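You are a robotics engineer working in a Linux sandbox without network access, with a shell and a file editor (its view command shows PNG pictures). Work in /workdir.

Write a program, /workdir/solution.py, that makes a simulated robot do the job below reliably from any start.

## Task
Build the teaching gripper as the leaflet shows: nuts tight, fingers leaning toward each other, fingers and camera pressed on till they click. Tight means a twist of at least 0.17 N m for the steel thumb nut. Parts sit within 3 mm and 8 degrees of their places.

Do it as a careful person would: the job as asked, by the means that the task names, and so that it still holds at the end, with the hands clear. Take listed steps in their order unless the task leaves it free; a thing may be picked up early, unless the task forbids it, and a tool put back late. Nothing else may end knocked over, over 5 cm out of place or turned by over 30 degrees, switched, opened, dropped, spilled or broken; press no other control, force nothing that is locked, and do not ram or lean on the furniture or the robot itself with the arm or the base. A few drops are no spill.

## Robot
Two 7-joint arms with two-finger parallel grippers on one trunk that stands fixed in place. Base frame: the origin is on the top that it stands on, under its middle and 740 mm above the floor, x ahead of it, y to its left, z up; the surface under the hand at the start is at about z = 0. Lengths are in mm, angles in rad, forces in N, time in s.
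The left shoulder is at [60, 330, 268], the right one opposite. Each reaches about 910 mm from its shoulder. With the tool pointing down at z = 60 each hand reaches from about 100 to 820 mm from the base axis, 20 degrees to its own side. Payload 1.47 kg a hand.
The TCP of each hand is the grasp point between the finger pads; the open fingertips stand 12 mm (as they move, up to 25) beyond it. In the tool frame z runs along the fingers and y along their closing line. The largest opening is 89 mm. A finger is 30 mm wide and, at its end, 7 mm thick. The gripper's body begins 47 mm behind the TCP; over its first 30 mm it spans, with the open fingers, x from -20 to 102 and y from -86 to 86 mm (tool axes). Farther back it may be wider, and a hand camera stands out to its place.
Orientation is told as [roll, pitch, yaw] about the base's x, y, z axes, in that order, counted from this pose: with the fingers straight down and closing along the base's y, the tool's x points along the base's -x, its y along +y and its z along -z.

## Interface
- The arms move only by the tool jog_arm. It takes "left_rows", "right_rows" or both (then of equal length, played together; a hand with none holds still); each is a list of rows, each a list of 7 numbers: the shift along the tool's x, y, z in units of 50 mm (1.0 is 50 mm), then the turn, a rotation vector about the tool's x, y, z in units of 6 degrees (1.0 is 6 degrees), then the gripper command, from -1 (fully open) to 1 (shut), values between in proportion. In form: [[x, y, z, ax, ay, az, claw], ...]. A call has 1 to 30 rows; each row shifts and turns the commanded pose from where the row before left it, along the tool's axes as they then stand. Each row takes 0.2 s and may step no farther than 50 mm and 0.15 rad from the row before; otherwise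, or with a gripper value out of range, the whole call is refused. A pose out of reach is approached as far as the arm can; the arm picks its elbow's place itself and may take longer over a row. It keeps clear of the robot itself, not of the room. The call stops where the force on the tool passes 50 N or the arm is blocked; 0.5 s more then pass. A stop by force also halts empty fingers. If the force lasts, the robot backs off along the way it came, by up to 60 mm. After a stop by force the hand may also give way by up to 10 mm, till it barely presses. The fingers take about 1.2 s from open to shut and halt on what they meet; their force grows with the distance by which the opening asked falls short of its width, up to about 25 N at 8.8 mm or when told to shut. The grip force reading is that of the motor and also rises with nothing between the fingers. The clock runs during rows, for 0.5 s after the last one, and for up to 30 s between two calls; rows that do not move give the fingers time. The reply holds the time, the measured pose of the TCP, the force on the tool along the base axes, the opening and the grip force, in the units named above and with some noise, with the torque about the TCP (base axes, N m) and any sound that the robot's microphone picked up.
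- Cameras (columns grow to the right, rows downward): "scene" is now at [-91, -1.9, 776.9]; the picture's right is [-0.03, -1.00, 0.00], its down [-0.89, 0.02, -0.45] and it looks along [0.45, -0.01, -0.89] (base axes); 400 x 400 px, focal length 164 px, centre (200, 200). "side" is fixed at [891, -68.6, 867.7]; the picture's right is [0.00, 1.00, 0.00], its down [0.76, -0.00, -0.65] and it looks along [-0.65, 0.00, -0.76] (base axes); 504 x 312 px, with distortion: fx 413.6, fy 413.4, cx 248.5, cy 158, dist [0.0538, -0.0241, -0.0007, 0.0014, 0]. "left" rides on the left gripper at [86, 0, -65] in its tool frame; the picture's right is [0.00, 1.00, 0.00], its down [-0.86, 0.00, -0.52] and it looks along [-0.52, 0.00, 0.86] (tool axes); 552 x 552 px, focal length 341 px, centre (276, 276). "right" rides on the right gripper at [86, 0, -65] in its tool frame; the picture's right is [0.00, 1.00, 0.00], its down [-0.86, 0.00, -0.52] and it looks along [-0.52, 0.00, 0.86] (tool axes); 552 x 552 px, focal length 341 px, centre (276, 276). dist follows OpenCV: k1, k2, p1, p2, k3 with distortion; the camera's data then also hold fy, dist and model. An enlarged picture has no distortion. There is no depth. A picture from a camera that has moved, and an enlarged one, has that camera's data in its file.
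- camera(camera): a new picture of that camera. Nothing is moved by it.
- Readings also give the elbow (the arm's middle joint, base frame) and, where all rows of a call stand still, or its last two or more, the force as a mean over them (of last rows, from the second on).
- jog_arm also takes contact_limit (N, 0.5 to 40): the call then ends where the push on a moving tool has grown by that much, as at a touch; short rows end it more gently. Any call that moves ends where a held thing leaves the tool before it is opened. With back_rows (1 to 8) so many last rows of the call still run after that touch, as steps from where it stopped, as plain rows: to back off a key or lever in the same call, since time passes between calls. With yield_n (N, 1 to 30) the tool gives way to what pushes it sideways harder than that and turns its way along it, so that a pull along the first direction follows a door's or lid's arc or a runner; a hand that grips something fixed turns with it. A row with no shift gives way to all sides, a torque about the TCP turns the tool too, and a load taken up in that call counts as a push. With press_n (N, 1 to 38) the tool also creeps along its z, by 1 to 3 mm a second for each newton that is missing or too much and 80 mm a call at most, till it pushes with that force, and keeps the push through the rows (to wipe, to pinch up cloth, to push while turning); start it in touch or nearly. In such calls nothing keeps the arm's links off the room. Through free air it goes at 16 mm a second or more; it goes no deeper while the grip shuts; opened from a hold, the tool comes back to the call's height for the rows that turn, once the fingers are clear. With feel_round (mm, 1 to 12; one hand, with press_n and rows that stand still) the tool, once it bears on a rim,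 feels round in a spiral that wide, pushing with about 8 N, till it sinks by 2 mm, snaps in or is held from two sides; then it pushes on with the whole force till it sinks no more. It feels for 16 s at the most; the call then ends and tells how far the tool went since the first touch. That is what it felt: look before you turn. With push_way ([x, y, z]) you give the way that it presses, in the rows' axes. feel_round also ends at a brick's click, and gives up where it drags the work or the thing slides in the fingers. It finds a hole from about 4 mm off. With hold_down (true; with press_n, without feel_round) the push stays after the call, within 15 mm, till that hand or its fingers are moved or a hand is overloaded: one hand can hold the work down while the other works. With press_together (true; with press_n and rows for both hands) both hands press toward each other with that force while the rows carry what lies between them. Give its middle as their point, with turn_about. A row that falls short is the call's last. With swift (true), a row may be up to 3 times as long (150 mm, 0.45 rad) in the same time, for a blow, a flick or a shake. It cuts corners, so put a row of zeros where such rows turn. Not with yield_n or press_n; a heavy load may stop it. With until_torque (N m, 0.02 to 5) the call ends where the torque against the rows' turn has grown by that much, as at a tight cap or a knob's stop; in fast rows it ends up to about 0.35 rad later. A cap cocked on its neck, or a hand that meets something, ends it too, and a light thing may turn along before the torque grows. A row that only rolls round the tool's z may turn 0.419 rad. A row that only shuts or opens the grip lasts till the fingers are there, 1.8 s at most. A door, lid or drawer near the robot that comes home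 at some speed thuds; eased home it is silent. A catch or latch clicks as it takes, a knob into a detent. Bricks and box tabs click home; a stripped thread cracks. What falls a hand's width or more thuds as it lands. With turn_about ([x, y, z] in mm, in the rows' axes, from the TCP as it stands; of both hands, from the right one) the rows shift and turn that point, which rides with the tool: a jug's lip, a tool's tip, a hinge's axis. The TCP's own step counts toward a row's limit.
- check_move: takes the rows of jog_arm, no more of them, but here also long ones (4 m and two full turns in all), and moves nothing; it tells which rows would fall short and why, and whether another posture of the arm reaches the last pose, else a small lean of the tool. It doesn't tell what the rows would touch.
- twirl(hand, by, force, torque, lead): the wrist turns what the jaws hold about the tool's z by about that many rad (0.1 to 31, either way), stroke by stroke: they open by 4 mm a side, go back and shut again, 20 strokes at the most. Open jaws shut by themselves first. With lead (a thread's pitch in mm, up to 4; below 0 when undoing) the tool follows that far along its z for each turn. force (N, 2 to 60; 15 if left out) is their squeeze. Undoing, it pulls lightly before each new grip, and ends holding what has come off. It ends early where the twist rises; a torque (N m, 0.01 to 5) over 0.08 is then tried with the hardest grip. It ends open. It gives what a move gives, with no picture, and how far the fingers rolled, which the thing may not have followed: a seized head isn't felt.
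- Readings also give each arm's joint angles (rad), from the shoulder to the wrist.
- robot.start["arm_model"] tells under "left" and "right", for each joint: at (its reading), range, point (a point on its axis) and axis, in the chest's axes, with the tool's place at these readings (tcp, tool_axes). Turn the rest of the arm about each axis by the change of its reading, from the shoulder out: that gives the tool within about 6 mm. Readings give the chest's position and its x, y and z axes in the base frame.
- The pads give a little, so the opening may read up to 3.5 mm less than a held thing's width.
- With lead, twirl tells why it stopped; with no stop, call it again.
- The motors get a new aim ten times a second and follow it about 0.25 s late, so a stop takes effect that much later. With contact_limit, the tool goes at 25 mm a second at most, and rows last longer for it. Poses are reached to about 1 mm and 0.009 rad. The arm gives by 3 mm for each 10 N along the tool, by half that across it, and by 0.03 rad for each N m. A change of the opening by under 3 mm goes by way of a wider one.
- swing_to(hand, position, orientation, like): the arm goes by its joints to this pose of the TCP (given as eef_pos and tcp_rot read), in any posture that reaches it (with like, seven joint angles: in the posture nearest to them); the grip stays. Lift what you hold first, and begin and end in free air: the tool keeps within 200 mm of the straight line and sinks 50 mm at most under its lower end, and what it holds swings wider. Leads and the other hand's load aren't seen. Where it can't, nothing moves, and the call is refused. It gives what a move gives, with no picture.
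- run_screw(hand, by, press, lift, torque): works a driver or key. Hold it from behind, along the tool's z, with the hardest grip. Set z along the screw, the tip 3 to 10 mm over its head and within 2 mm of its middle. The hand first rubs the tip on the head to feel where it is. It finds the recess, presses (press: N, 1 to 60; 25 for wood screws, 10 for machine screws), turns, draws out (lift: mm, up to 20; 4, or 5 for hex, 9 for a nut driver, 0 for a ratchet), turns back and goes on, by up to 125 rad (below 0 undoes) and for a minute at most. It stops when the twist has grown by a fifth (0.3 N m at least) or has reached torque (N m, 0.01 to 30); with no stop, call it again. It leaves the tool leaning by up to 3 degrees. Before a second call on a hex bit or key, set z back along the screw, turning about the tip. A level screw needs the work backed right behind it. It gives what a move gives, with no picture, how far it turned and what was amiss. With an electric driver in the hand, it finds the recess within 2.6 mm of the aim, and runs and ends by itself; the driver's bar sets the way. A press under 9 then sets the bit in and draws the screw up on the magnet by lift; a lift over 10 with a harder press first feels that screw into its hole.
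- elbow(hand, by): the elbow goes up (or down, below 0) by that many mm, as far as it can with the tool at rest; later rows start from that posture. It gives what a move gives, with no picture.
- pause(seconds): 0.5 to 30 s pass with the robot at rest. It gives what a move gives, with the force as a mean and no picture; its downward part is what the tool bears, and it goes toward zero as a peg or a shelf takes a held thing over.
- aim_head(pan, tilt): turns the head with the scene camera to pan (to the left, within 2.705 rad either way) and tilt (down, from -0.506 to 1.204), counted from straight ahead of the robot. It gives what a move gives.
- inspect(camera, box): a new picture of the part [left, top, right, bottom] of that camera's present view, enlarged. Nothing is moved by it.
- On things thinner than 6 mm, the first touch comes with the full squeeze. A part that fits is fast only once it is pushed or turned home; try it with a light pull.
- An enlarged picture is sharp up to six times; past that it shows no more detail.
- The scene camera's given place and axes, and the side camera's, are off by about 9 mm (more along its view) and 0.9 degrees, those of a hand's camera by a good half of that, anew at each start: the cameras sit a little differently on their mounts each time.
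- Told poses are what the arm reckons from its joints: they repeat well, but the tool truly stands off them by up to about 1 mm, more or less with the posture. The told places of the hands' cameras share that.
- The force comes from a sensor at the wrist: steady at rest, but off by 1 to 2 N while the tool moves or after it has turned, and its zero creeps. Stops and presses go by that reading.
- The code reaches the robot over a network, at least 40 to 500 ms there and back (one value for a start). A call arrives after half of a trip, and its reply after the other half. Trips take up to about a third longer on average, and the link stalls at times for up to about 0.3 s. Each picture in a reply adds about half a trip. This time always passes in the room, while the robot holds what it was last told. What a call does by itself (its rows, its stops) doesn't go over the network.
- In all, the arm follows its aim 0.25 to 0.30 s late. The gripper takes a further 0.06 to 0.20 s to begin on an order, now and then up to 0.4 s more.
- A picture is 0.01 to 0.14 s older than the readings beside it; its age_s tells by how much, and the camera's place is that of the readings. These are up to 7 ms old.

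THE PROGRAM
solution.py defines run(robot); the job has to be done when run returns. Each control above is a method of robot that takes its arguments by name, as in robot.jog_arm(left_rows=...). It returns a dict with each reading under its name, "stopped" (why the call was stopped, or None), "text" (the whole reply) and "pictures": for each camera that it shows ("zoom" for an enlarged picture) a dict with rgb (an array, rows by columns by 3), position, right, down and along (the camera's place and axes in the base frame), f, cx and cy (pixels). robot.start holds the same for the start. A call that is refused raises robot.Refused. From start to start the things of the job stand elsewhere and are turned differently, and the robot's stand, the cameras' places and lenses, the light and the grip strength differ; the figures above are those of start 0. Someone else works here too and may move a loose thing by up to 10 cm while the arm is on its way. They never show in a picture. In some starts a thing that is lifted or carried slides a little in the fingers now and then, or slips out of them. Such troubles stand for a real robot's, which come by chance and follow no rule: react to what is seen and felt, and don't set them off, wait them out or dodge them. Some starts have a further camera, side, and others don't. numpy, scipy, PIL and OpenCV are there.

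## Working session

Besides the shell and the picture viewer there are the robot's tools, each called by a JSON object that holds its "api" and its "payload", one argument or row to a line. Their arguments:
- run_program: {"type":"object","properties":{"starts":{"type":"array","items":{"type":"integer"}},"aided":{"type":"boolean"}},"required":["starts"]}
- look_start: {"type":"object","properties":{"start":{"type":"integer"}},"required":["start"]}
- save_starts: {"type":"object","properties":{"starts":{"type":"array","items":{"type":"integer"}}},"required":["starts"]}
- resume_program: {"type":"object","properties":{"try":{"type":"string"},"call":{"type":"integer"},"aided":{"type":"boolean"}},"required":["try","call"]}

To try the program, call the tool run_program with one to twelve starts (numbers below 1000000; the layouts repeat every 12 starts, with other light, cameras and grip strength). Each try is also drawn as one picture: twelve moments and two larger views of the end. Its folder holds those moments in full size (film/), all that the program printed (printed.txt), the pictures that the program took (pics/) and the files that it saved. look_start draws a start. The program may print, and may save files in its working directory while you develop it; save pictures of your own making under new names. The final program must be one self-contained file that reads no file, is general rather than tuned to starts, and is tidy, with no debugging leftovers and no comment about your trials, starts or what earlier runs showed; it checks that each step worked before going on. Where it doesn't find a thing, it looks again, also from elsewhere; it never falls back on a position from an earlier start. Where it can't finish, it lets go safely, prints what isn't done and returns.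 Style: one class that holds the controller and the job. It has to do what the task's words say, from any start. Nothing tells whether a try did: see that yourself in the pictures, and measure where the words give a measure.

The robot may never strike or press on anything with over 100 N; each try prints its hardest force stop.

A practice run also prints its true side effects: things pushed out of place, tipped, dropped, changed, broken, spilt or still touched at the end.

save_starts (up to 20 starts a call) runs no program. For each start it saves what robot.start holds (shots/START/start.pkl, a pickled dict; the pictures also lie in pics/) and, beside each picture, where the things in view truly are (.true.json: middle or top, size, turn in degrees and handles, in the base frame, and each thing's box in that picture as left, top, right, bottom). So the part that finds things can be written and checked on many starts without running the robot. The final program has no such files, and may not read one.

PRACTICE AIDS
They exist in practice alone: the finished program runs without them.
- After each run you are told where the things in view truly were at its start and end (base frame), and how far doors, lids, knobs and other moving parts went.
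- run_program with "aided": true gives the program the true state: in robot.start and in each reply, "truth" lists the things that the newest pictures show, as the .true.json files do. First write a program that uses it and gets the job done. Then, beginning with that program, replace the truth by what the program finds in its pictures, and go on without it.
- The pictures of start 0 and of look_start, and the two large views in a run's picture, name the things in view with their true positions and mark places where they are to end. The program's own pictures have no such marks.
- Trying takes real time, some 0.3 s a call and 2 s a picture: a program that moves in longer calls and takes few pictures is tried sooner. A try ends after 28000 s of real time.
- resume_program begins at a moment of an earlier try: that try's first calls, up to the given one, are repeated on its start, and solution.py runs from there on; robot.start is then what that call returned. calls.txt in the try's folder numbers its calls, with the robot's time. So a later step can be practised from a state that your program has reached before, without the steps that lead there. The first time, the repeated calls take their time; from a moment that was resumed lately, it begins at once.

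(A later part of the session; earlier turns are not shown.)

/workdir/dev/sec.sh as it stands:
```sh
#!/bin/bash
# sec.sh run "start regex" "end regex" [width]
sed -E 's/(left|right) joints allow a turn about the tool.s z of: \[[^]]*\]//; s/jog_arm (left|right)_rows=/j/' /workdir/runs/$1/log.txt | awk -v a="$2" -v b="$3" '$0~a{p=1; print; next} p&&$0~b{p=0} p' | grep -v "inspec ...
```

View /workdir/pics/a.png

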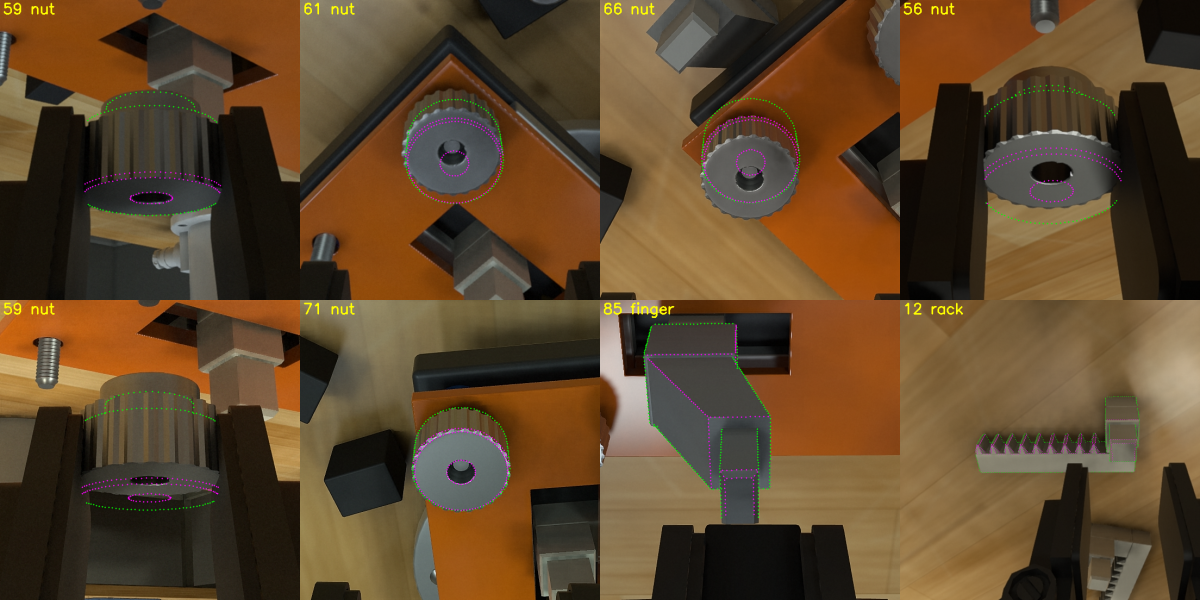

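```bash
cd /workdir/dev; ./sec.sh 011_start19 ">do_step nut 3" ">do_step nut 4" 170 | grep -v "^>plan\|truth\|fetch" | head -8; ./sec.sh 011_start22 "FIT12 " "<pick" 250 | grep -v "^>plan\|truth\|FIT"; ./sec.sh 011_start15 "#424 " "#470 " 170 | grep -v "^>plan\|truth\|fetch\|REFUSED\|^#[0-9]* j[0-9]* t\|travel" | head -40
```

```text
>do_step nut 3
<plan (Plan(5.6 right g[-7.2 0.0 30.5 0.0 -30.0 0.0] w24 pick[156.9 -348.1 30.4 -0.0 -30.0 178.0] place[363.1 98.5 93.9 0.1 -29.9 -135.2]), True) cpu 5
<plan (Plan(5.8 left g[-7.2 0.0 30.5 0.0 -30.0 0.0] w24 pick[156.7 -346.2 30.4 -0.0 -30.0 -167.0] place[363.1 98.5 93.9 0.1 -29.9 -135.2]), True) cpu 4
#271 swing_to like=[-0.91, -0.46, -0.26, 2.17, -0.12, 1.42, -2.0] t895 [170.0, -660.4, 330.1] [   0.1    0.1 -130.1] F[0.2, 0.2, 0.0] M[-0.03, 0.03, 0.0] op 36.3 gf 0.0 
<plan (Plan(5.8 right g[9.9 0.0 29.5 0.0 60.0 0.0] w24 pick[159.3 -345.6 29.5 0.0 60.0 13.0] place[351.8 84.1 92.3 0.0 60.0 -120.0]), True) cpu 4
<plan (Plan(7.2 left g[9.9 0.0 29.5 0.0 60.0 0.0] w24 pick[158.4 -343.2 29.5 0.0 60.0 28.0] place[366.6 98.4 93.0 -0.1 59.9 29.8]), True) cpu 5
<plan (Plan(7.5 right g[9.9 0.0 29.5 0.0 60.0 0.0] w24 pick[154.3 -356.5 29.5 -0.0 60.0 -62.0] place[351.8 84.1 92.3 0.0 60.0 -120.0]), True) cpu 4
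<plan (Plan(8.6 right g[-7.2 0.0 30.5 0.0 -30.0 0.0] w24 pick[153.1 -354.2 30.4 0.0 -30.0 118.0] place[363.1 98.5 93.9 0.1 -29.9 -135.2]), True) cpu 3
#55 j2 t132 [337.2, 243.1, 75.7] [  0.    0.  142.4] F[-2.6, 3.3, -2.8] M[-0.51, -0.37, 0.03] op 26.1 gf 0.0 
#56 j9 contact_limit=8 t134 [337.1, 243.5, 36.7] [  0.   -0.1 142.4] F[0.0, -0.2, 1.0] M[0.01, 0.0, 0.01] op 26.1 gf 0.1   STOP:row 9 : touch
#57 j4 t136 [337.7, 243.0, 89.9] [  0.    0.  142.4] F[0.1, -0.2, 0.0] M[0.03, 0.0, 0.0] op 26.1 gf 0.0 
#424 swing_to like=[0.53, -0.52, 0.13, 2.7, -0.0, 1.01, 2.3] t1867 [295.5, 164.2, 163.9] [ -0.2   5.  -84.9] F[0.1, -0.2, 0.1] M[0.02, 0.0, 0.0] op 88.8 gf 0.1 
<plan (Plan(8.4 left g[-17.5 13.0 73.3 0.0 -30.0 0.0] w8 pick[257.5 173.3 27.6 0.0 60.8 -175.2] place[347.9 36.6 143.2 0.0 -29.9 179.7]), True) 
>pick (finger, [329.8 192.4 11.1 179.8 89.2 4.6]) Plan(8.4 left g[-17.5 13.0 73.3 0.0 -30.0 0.0] w8 pick[257.5 173.3 27.6 0.0 60.8 -175.2] place[347.9 36.6 143.2 0.0 -29.
#426 swing_to like=[2.17, 0.3, -0.08, 2.86, 2.18, -1.03, 0.0] t1877 [209.4, 169.4, 134.3] [   0.4   60.7 -174.8] F[-0.3, -0.2, -0.1] M[0.04, -0.07, 0.01] op 88.8 gf 0.2 
FIT79 pick finger Fit([329.1 192.6 11.7 -179.4 89.1 5.8] sc 0.85 seen 1.00 n 322) moved [-0.67  0.16  0.58] [ 0.02 -0.1   0.38]
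FIT80 pick finger Fit([329.5 192.7 11.2 -178.0 89.2 7.3] sc 0.81 seen 1.00 n 625) moved [-0.27  0.26  0.12] [ 0.04 -0.06  0.43]
#431 j10 contact_limit=8 t1886 [252.0, 172.7, 30.8] [   0.4   60.7 -174.3] F[-0.1, 0.2, -0.4] M[-0.01, -0.05, -0.03] op 17.6 gf 0.0 left hand out of reach, approached as 
<pick False 
<plan (Plan(9.6 right g[-17.5 13.0 73.3 0.0 -30.0 0.0] w8 pick[257.5 173.3 27.6 0.0 60.8 -175.2] place[347.9 36.6 143.2 0.0 -29.9 179.7]), True) cpu 4
#434 swing_to like=[-0.91, -0.46, -0.26, 2.17, -0.12, 1.42, -2.0] t1900 [169.5, 659.6, 330.1] [ -0.1   0.  130.1] F[0.2, 0.1, -0.4] M[-0.04, 0.06, 0.01] op 17.6 gf 0.0 
#435 swing_to like=[1.03, 0.32, 0.18, 1.82, -0.16, 0.97, 1.2] t1905 [281.4, 181.1, 168.4] [   0.3    5.1 -175.2] F[0.4, 0.2, 0.1] M[-0.03, 0.06, -0.01] op 35.2 gf 0.1 
<plan (Plan(9.3 right g[-17.5 13.0 73.3 0.0 -30.0 0.0] w8 pick[257.5 172.8 27.6 -0.1 60.7 -174.8] place[347.5 36.8 142.9 -0.0 -29.9 -179.8]), True) 
>pick (finger, [329.6 192.5 11.1 -176.7 89.3 8.6]) Plan(9.3 right g[-17.5 13.0 73.3 0.0 -30.0 0.0] w8 pick[257.5 172.8 27.6 -0.1 60.7 -174.8] place[347.5 36.8 142.9 -0.0 
#438 swing_to like=[0.16, 0.67, 1.64, 1.98, -1.67, 1.75, 2.0] t1915 [310.0, 167.9, 314.7] [   0.    60.8 -174.6] F[1.4, -1.1, -1.8] M[0.13, -0.08, 0.19] op 35.2 gf 0.1 
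<pick False 
<plan (Plan(11.3 left g[-17.5 13.0 73.3 0.0 -30.0 0.0] w8 pick[257.5 172.8 27.6 -0.1 60.7 -174.8] place[347.5 36.8 142.9 -0.0 -29.9 -179.8]), True) cpu 4
#441 swing_to like=[-0.91, -0.46, -0.26, 2.17, -0.12, 1.42, -2.0] t1930 [169.7, -659.8, 330.1] [   0.     0.1 -130. ] F[0.4, 0.5, -0.2] M[-0.08, 0.06, 0.0] op 35.2 gf 0.0
#442 swing_to like=[0.53, -0.52, 0.13, 2.7, -0.0, 1.01, 2.3] t1936 [294.3, 163.4, 163.5] [  0.1   5.1 -84.7] F[-0.1, 0.2, -0.2] M[-0.06, 0.03, 0.02] op 17.6 gf 0.1 
<plan (Plan(11.2 left g[-17.5 13.0 73.3 0.0 -30.0 0.0] w8 pick[257.6 173.2 27.7 0.0 60.8 -175.2] place[347.9 36.6 143.2 0.0 -29.9 179.7]), True) 
>pick (finger, [329.9 192.3 11.1 179.2 89.2 4.0]) Plan(11.2 left g[-17.5 13.0 73.3 0.0 -30.0 0.0] w8 pick[257.6 173.2 27.7 0.0 60.8 -175.2] place[347.9 36.6 143.2 0.0 -29
#444 swing_to like=[2.17, 0.3, -0.09, 2.86, 2.18, -1.03, 0.0] t1946 [209.7, 169.4, 134.3] [   0.5   60.9 -174.9] F[0.1, 0.1, -0.2] M[0.0, -0.02, -0.02] op 17.6 gf 0.1 
FIT81 pick finger Fit([329.1 192.3 11.4 178.1 89.1 3.2] sc 0.82 seen 1.00 n 322) moved [-0.71 -0.02  0.31] [-0.01 -0.09  0.3 ]
FIT82 pick finger Fit([329.7 192.5 11.2 -179.1 89.2 6.2] sc 0.79 seen 1.00 n 623) moved [-0.19  0.25  0.1 ] [ 0.03 -0.05  0.47]
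#448 j9 contact_limit=8 t1952 [251.2, 172.1, 31.0] [  -0.4   60.9 -175. ] F[0.2, 0.1, 0.1] M[-0.01, 0.03, -0.02] op 17.6 gf 0.0 left hand out of reach, approached as far 
<pick False 
<plan (Plan(12.0 left g[-23.1 0.0 18.7 0.0 60.0 180.0] w24 pick[310.9 190.7 33.9 -0.0 -30.8 4.8] place[353.6 49.5 88.5 -0.0 59.9 -0.3]), True) cpu 4
#451 swing_to like=[0.43, -0.52, 0.01, 2.71, 0.1, 1.0, -2.15] t1964 [315.5, 194.5, 163.2] [-0.2  5.  34.9] F[-0.1, 0.4, -0.1] M[-0.08, 0.01, 0.02] op 17.6 gf 0.1 
<plan (Plan(12.0 left g[-23.1 0.0 18.7 0.0 60.0 180.0] w24 pick[310.7 190.7 34.0 0.0 -30.7 5.1] place[353.6 49.5 88.5 -0.0 59.9 -0.3]), True) 
>pick (finger, [329.7 192.4 11.2 -178.1 89.3 7.0]) Plan(12.0 left g[-23.1 0.0 18.7 0.0 60.0 180.0] w24 pick[310.7 190.7 34.0 0.0 -30.7 5.1] place[353.6 49.5 88.5 -0.0 59.
#453 swing_to like=[-0.46, -0.81, 1.08, 2.87, -2.16, -0.42, -0.15] t1972 [282.6, 187.9, 81.4] [  0.1 -31.    5.1] F[-0.2, 0.5, 0.3] M[-0.12, 0.04, -0.03] op 17.6 gf 0.1 
FIT83 pick finger Fit([328.7 192.1 11.6 -178.8 89.1 6.0] sc 0.83 seen 1.00 n 300) moved [-0.97 -0.23  0.38] [ 0.01 -0.21 -0.34]
FIT84 pick finger Fit([328.7 192.1 11.6 -178.7 89.1 6.1] sc 0.83 seen 0.50 n 300) moved [-0.98 -0.23  0.38] [ 0.01 -0.21 -0.34]
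#457 j10 contact_limit=8 t1978 [309.5, 190.1, 34.9] [  0.1 -30.9   4.6] F[0.1, 0.2, -0.1] M[-0.03, 0.01, -0.02] op 34.0 gf 0.0 
<pick True 
>place finger 2 Plan(12.0 left g[-23.1 0.0 18.7 0.0 60.0 180.0] w24 pick[310.7 190.7 34.0 0.0 -30.7 5.1] place[353.6 49.5 88.5 -0.0 59.9 -0.3])
>free_spot (finger, [330.6 49.7 69.8 0.0 0.1 179.7]) left
<free_spot [390. 195.] 
>set_down [413.8 194.9 18.8 -0.0 60.0 -0.3]
```

```bash
cd /workdir/dev; ls -la; wc -l p*.py; cat p1_geo.py p2_shapes.py
```

```text
total 232
drwxr-xr-x 2 agent agent  4096 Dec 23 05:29 .
drwxr-xr-x 7 agent agent  4096 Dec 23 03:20 ..
-rw-r--r-- 1 agent agent  2438 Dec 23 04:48 a.txt
-rw-r--r-- 1 agent agent  1732 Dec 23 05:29 an.py
-rw-r--r-- 1 agent agent  2557 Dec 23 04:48 b.txt
-rw-r--r-- 1 agent agent 39609 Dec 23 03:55 cal.pkl
-rw-r--r-- 1 agent agent  1662 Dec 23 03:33 fit_base.py
-rw-r--r-- 1 agent agent  1364 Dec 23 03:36 fit_jaw.py
-rw-r--r-- 1 agent agent  3705 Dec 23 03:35 fit_parts.py
-rw-r--r-- 1 agent agent   826 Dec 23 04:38 fv.py
-rw-r--r-- 1 agent agent   208 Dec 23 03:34 he0_left.npy
-rw-r--r-- 1 agent agent   208 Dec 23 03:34 he0_right.npy
-rw-r--r-- 1 agent agent  1521 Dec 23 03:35 lib.py
-rw-r--r-- 1 agent agent  3146 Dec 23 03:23 mini.py
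-rw-r--r-- 1 agent agent   587 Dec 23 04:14 mk.py
-rw-r--r-- 1 agent agent  5312 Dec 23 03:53 p1_geo.py
-rw-r--r-- 1 agent agent  8834 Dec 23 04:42 p2_shapes.py
-rw-r--r-- 1 agent agent 16974 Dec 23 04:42 p3_vis.py
-rw-r--r-- 1 agent agent  5472 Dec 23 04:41 p4_arm.py
-rw-r--r-- 1 agent agent  6761 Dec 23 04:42 p5_plan.py
-rw-r--r-- 1 agent agent 30237 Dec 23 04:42 p6_job.py
-rw-r--r-- 1 agent agent  2245 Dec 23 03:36 pfit.py
-rwxr-xr-x 1 agent agent   366 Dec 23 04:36 sec.sh
-rw-r--r-- 1 agent agent   648 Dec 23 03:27 sheet.py
-rw-r--r-- 1 agent agent   118 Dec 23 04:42 t.py
-rw-r--r-- 1 agent agent  2754 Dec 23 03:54 t_cal.py
-rw-r--r-- 1 agent agent  2190 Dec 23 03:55 t_col.py
-rw-r--r-- 1 agent agent  1239 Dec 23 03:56 t_det.py
-rw-r--r-- 1 agent agent  2251 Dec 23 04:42 t_plan.py
-rw-r--r-- 1 agent agent  7085 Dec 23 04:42 wrap.py
-rw-r--r-- 1 agent agent   915 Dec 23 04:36 x_chk.py
-rw-r--r-- 1 agent agent  3397 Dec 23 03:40 x_collect.py
  150 p1_geo.py
  180 p2_shapes.py
  319 p3_vis.py
  107 p4_arm.py
  136 p5_plan.py
  597 p6_job.py
   35 pfit.py
 1524 total
import functools
import itertools
from collections import namedtuple

import cv2
import numpy as np
from scipy.optimize import least_squares
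from scipy.spatial import ConvexHull
from scipy.spatial.transform import Rotation

DEG = np.pi / 180
UP = np.array([0.0, 0.0, 1.0])


# ---------------------------------------------------------------- poses (4 x 4 matrices, mm)

def pose(x=0.0, y=0.0, z=0.0, yaw=0.0, pitch=0.0, roll=0.0):
    T = np.eye(4)
    T[:3, :3] = Rotation.from_euler("xyz", [roll, pitch, yaw]).as_matrix()
    T[:3, 3] = x, y, z
    return T


def inverse(T):
    out = np.eye(4)
    out[:3, :3] = T[:3, :3].T
    out[:3, 3] = -T[:3, :3].T @ T[:3, 3]
    return out


def apply(T, points):
    return np.asarray(points, float) @ T[:3, :3].T + T[:3, 3]


def nudged(T, step):
    """T shifted by step[:3] and turned about its own origin by the rotation vector step[3:]."""
    out = T.copy()
    out[:3, :3] = Rotation.from_rotvec(step[3:]).as_matrix() @ T[:3, :3]
    out[:3, 3] += step[:3]
    return out


def difference(A, B):
    """The step that nudges B onto A."""
    return np.r_[A[:3, 3] - B[:3, 3], Rotation.from_matrix(A[:3, :3] @ B[:3, :3].T).as_rotvec()]


def raised(T, by):
    return pose(z=by) @ T


def yaw_of(T):
    return np.arctan2(T[1, 0], T[0, 0])


def tilt_of(T):
    return np.arccos(np.clip(T[2, 2], -1, 1))


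def wrapped(angle, period=2 * np.pi):
    return (angle + period / 2) % period - period / 2


def unit(v):
    return v / np.maximum(np.linalg.norm(v, axis=-1, keepdims=True), 1e-9)


# ---------------------------------------------------------------- shapes

Solid = namedtuple("Solid", "corners radius")
Shape = namedtuple("Shape", "planes corners middle skin points tangents faces radii sharp")


def box(x0, x1, y0, y1, z0, z1, radius=0.0):
    spans = [(min(a, b) + radius, max(a, b) - radius) for a, b in ((x0, x1), (y0, y1), (z0, z1))]
    return Solid(np.array(list(itertools.product(*spans)), float), radius)


def loft(*outlines):
    return Solid(np.vstack(outlines), 0.0)


def rectangle(half_x, half_y, z, x=0.0, y=0.0):
    return np.array([[x + i * half_x, y + j * half_y, z] for i, j in ((1, 1), (-1, 1), (-1, -1), (1, -1))], float)


def circle(radius, z, x=0.0, y=0.0, count=32):
    a = np.arange(count) * 2 * np.pi / count
    return np.c_[x + radius * np.cos(a), y + radius * np.sin(a), np.full(count, float(z))]


def moved(solid, T):
    return Solid(apply(T, solid.corners), solid.radius)


def thinned(points, spacing):
    return points[np.unique(np.round(points / spacing), axis=0, return_index=True)[1]]


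def face_points(solid, sides, spacing):
    """Points spread over the faces of a convex solid."""
    low, high = solid.corners.min(0) - solid.radius, solid.corners.max(0) + solid.radius
    grid = np.stack(np.meshgrid(*[np.linspace(a, b, 2 + int((b - a) / spacing)) for a, b in zip(low, high)]), -1)
    grid = grid.reshape(-1, 3)
    depths = grid @ sides[:, :3].T + sides[:, 3]
    depth = depths.max(1)
    return (grid - depth[:, None] * sides[depths.argmax(1), :3])[(depth < 0.01) & (depth > -0.8 * spacing)]


def make_shape(solids, marks=(), spacing=1.0):
    """A union of convex solids, with sample points along its edges and over its skin.

    A mark is a closed outline on a face, such as a hole's rim, with that face's normal.
    """
    planes, edges, faces = [], [], []
    for number, solid in enumerate(solids):
        hull = ConvexHull(solid.corners)
        planes.append(np.unique(hull.equations.round(5) + 0.0, axis=0) - [0, 0, 0, solid.radius])
        faces.append(face_points(solid, planes[-1], 3 * spacing))
        normals = hull.equations[:, :3]
        for face, k in itertools.product(range(len(normals)), range(3)):
            other = hull.neighbors[face, k]
            if face < other and normals[face] @ normals[other] < 0.9999:
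                a, b = solid.corners[np.delete(hull.simplices[face], k)]
                edges.append((a, b, normals[face], normals[other], solid.radius, number))
    rows = []
    for outline, normal in marks:
        edges += [(a, b, normal, normal, 0.0, -1) for a, b in zip(outline, np.roll(outline, 1, axis=0))]
    for a, b, first, second, radius, number in edges:
        count = max(1, round(np.linalg.norm(b - a) / spacing))
        sharp = number < 0 or first @ second < np.cos(25 * DEG)
        rest = np.r_[unit(b - a), first, second, radius, sharp, number]
        rows += [np.r_[a + (b - a) * (i + 0.5) / count, rest] for i in range(count)]
    rows = np.array(rows)
    skin = rows[:, :3] + rows[:, 12:13] * unit(rows[:, 6:9] + rows[:, 9:12])
    free = np.ones(len(rows), bool)
    for number, sides in enumerate(planes):
        inside = (skin @ sides[:, :3].T + sides[:, 3]).max(1) < 0.05 + 0.4 * rows[:, 12]
        free &= ~inside | (rows[:, 14] == number) | (rows[:, 14] < 0)
    rows = rows[free]
    corners = np.vstack([solid.corners for solid in solids])
    return Shape(planes, corners[ConvexHull(corners).vertices], (corners.min(0) + corners.max(0)) / 2,
                 thinned(np.vstack([skin[free]] + faces), 2 * spacing), rows[:, :3], rows[:, 3:6],
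                 rows[:, 6:12].reshape(-1, 2, 3), rows[:, 12], rows[:, 13] > 0)


def radius_of(shape):
    return np.linalg.norm(shape.corners - shape.middle, axis=1).max()


# The parts' frames are those of the built gripper: z up from the part's foot, y along the plate,
# x toward the camera's tab.

TOOTH_ANGLE = 2 * np.pi / 14
PITCH_RADIUS = 17.5
STUDS = [(27, -93), (-27, -93), (27, 93), (-27, 93)]
PLATE_HEIGHT = 45.0


def tenon(half_x, half_y, z0, z1, x=0.0, y=0.0):
    return loft(rectangle(half_x, half_y, z0, x, y), rectangle(half_x, half_y, z1 - 1.5, x, y),
                rectangle(half_x - 1, half_y - 1, z1, x, y))


def tooth(root, crest, root_width, crest_width, height):
    levels = ((0, 0.45), (1.5, 1), (height - 1.5, 1), (height, 0.45))
    return loft([[x, side * width * share, z] for z, share in levels for side in (1, -1)
                 for x, width in ((root, root_width), (crest, crest_width))])


def drum(radius, z0, z1, count=48):
    return loft(circle(radius, z0, count=count), circle(radius, z1, count=count))


def base_shape():
    rails = [box(-39.3, -34.7, -78.9, 51.8, 0, 7, 0.5), box(-34.7, -21.3, 45.8, 51.8, 0, 7, 0.5),
             box(-14.35, -8.7, 24.4, 73.8, 0, 7, 0.5), box(-14.35, 34.7, 73.8, 78.9, 0, 7, 0.5)]
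    studs = [loft(circle(3, 0, x, y, 20), circle(3, 28.7, x, y, 20), circle(2, 30.3, x, y, 20)) for x, y in STUDS]
    axle = loft(circle(4, 0, count=20), circle(4, 11, count=20), circle(3, 12.5, count=20))
    return make_shape([box(-40, 40, -106, 106, -14.8, 0, 1.5), box(37, 85, -16, 16, -11.8, 0, 0.8),
                       tenon(4, 6, 0, 8, x=72.1), axle, drum(32, -35.5, -14.8), drum(54.2, -PLATE_HEIGHT, -35.5, 96)]
                      + rails + [moved(rail, pose(yaw=np.pi)) for rail in rails] + studs, spacing=1.5)


def pinion_shape():
    teeth = [moved(tooth(14, 19.9, 2.4, 0.83, 12), pose(yaw=i * TOOTH_ANGLE)) for i in range(14)]
    return make_shape([drum(14.4, 0, 12, 56)] + teeth, [(circle(4.6, 12), UP), (circle(4.6, 0), -UP)])


def rack_shape():
    teeth = [moved(tooth(-20.7, -15.1, 2.8, 0.75, 11.7), pose(y=50 + (i - 4.5) * TOOTH_ANGLE * PITCH_RADIUS))
             for i in range(9)]
    return make_shape([box(-34, -20.7, -8, 80, 0, 11.7, 0.4), box(-20.7, 8, -8, 8, 0, 11.7, 0.4),
                       box(-8, 8, -8, 8, 11, 25, 0.4), tenon(6, 6, 25, 40)] + teeth)


def cover_shape():
    holes = [(circle(4, z, x, y), side) for x, y in STUDS for z, side in ((5, UP), (0, -UP))]
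    slots = [(rectangle(10, 25, z, 0, y), side) for y in (50, -50) for z, side in ((5, UP), (0, -UP))]
    return make_shape([box(-40, 40, -106, 106, 0, 5)], holes + slots, spacing=1.5)


def leaflet_shape():
    sheet = pose(z=4, pitch=0.5)
    frames = [(apply(sheet, [[-0.5, 201, z], [-0.5, -201, z], [-0.5, -201, z + 87], [-0.5, 201, z + 87]]),
               -sheet[:3, 0]) for z in (8, 183)]
    return make_shape([moved(box(0, 2, -210, 210, 0, 297), sheet)], frames, spacing=4)


SHAPES = {
    "base": base_shape(),
    "pinion": pinion_shape(),
    "rack": rack_shape(),
    "spacer": make_shape([drum(8, 0, 13)], [(circle(3.6, 13), UP), (circle(3.6, 0), -UP)]),
    "cover": cover_shape(),
    "nut": make_shape([drum(8, 0, 4.3), loft(circle(12.3, 4.3, count=48), circle(12.3, 15.3, count=48),
                                             circle(11.7, 16, count=48))],
                      [(circle(3.6, 16), UP), (circle(3.6, 0), -UP)]),
    "finger": make_shape([box(-11, 11, -12, 12, 0, 19.8, 0.6), tenon(7, 4, 50, 68, y=13),
                          loft(rectangle(10, 11, 19.8), rectangle(10, 7, 50, y=13))]),
    "tip": make_shape([box(-11.5, 11.5, -8.5, 8.5, 0, 24, 0.8)], [(rectangle(7.3, 4.3, 0), -UP)]),
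    "camera": make_shape([box(-12, 12, -21, 21, 0, 22, 0.8), drum(7.6, 22, 30.1, 32)],
                         [(circle(6, 30.1), UP), (rectangle(4.3, 6.3, 0), -UP)]),
    "stand": make_shape([box(-40, 40, y - 6, y + 6, -16, 0) for y in (80, -80)] + [box(-6, 6, -74, 74, -16, -8)],
                        spacing=2),
    "leaflet": leaflet_shape(),
}


# symmetry: the turn about z that leaves the part as it is; turn_step: how finely its turn is searched;
# score: the share of its edges that must show; colour: ranges of log brightness, redness and blueness.
Part = namedtuple("Part", "symmetry turn_step score colour")
PARTS = {
    "pinion": Part(TOOTH_ANGLE, 7 * DEG, 0.45, [(-0.9, 0.5), (-0.2, 0.2), (-0.7, 0.1)]),
    "rack": Part(2 * np.pi, 4 * DEG, 0.5, [(-0.7, 0.5), (-0.3, 0.0), (0.08, 0.5)]),
    "spacer": Part(0.0, 1.0, 0.62, [(-1.2, 0.1), (-0.45, 0.0), (0.32, 0.9)]),
    "cover": Part(np.pi, 2 * DEG, 0.6, [(-0.8, 0.2), (0.12, 0.6), (-1.2, 0.1)]),
    "nut": Part(0.0, 1.0, 0.6, [(-0.8, 0.7), (-0.35, 0.05), (0.0, 0.55)]),
    "finger": Part(2 * np.pi, 10 * DEG, 0.6, [(-0.9, 0.1), (-0.3, 0.02), (0.12, 0.55)]),
    "tip": Part(np.pi, 12 * DEG, 0.68, [(-2.6, -0.35), (-0.25, 0.1), (-0.05, 0.45)]),
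    "camera": Part(np.pi, 9 * DEG, 0.65, [(-2.6, -0.3), (-0.25, 0.1), (-0.05, 0.45)]),
}


def symmetries(kind):
    step = PARTS[kind].symmetry or 15 * DEG
    return np.array([pose(yaw=a) for a in np.arange(0, 2 * np.pi - 1e-3, step)])


def upright_stances(kind):
    part = PARTS[kind]
    return np.array([pose(z=z, yaw=a) for a in np.arange(0, part.symmetry + 1e-3, part.turn_step)
                     for z in ((0, 16) if kind == "cover" else (0,))])


@functools.lru_cache(maxsize=None)
def ways_to_lie(kind):
    """The poses, other than upright, in which a part can rest on a level plane with its middle over the origin."""
    shape = SHAPES[kind]
    sides, centre = ConvexHull(shape.corners).equations, shape.skin.mean(0)
    heights = -(sides[:, :3] @ centre + sides[:, 3])
    taken, ways = [-UP] + [UP] * (kind in ("pinion", "spacer", "cover")), []
    for side, height in sorted(zip(sides, heights), key=lambda pair: pair[1]):
        stable = (sides[:, :3] @ (centre + height * side[:3]) + sides[:, 3]).max() < 0.05 and height < 25
        if stable and (symmetries(kind)[:, :3, :3] @ side[:3] @ np.transpose(taken)).max() < np.cos(9 * DEG):
            T = pose(z=shape.radii.max() - side[3])
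            T[:3, :3] = Rotation.align_vectors([-UP], [side[:3]])[0].as_matrix()
            taken.append(side[:3])
            ways.append(pose(*-apply(T, shape.middle)[:2]) @ T)
    return ways


def all_stances(kind):
    turns = np.arange(0, 2 * np.pi, min(PARTS[kind].turn_step, 12 * DEG))
    return np.array([*upright_stances(kind), *[pose(yaw=a) @ T for T in ways_to_lie(kind) for a in turns]])


# ---------------------------------------------------------------- the robot's own shapes

DOWN = np.diag([-1.0, 1.0, -1.0, 1.0])
WIDEST = 88.8


def fingertip(opening):
    """How far the fingertips stand beyond the TCP; the jaws swing on links of 55 mm."""
    return np.sqrt(55 ** 2 - (opening / 2 - 9) ** 2) - 29.6


def rounded_plate(half_x, y0, y1, z0, z1, radius):
    middle, half_z = (z0 + z1) / 2, (z1 - z0) / 2
    return loft([[i * (half_x - radius + radius * np.cos(a)), y, middle + k * (half_z - radius + radius * np.sin(a))]
                 for i in (1, -1) for k in (1, -1) for a in np.linspace(0, np.pi / 2, 5) for y in (y0, y1)])


def hand_shape(solids, spacing):
    """A shape given in the tool's axes, in the hand's frame: that frame is upright when the fingers point down."""
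    return make_shape([moved(solid, DOWN) for solid in solids], spacing=spacing)


@functools.lru_cache(maxsize=None)
def jaws_shape(opening):
    jaw = [rounded_plate(15, 0.27, 2.12, -38.9, -1.5, 2), rounded_plate(16, 2.12, 7.07, -41.5, -1.35, 3),
           box(-8.5, 8.5, 6, 13.7, -45, -14.5)]
    return hand_shape([moved(solid, pose(yaw=side) @ pose(0, opening / 2, fingertip(opening)))
                       for solid in jaw for side in (0, np.pi)], 1.0)


@functools.lru_cache(maxsize=None)
def links_shape(opening):
    """The jaws' links, the gripper's body and the wrist."""
    y, z = opening / 2, fingertip(opening)
    inner = [(y + 3, z - 40), (y + 17, z - 40), (y + 19, z - 47), (28, -78), (12, -78)]
    outer = [(y + 13, z - 38), (y + 34, z - 57), (y + 42, z - 74), (62, -98), (28, -98)]
    links = [loft([[i * half, side * a, b] for i in (1, -1) for a, b in outline])
             for outline, half in ((inner, 16.5), (outer, 12)) for side in (1, -1)]
    body = loft(rectangle(21, 52, -47), rectangle(24, 58, -77), rectangle(40, 58, -110), rectangle(40, 42, -150))
    return hand_shape(links + [body, drum(46, -290, -150, 12)], 3.0)


def hand_bodies(T, opening):
    return [(jaws_shape(round(opening)), T), (links_shape(round(opening)), T)]


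HAND_CAMERA = hand_shape([loft(rectangle(24, 26, -44, x=86), rectangle(30, 26, -90, x=92),
                               rectangle(20, 20, -160, x=45))], 4.0)
COLUMN = make_shape([drum(65, 0, 12, 24), drum(56, 12, 170, 16), drum(70, 170, 340, 16)], spacing=3)
SHOULDER = make_shape([drum(125, 190, 345, 16)], spacing=6)
POLE = make_shape([drum(52, 0, 60, 16), box(-40, 30, -30, 30, 60, 600)], spacing=4)
```

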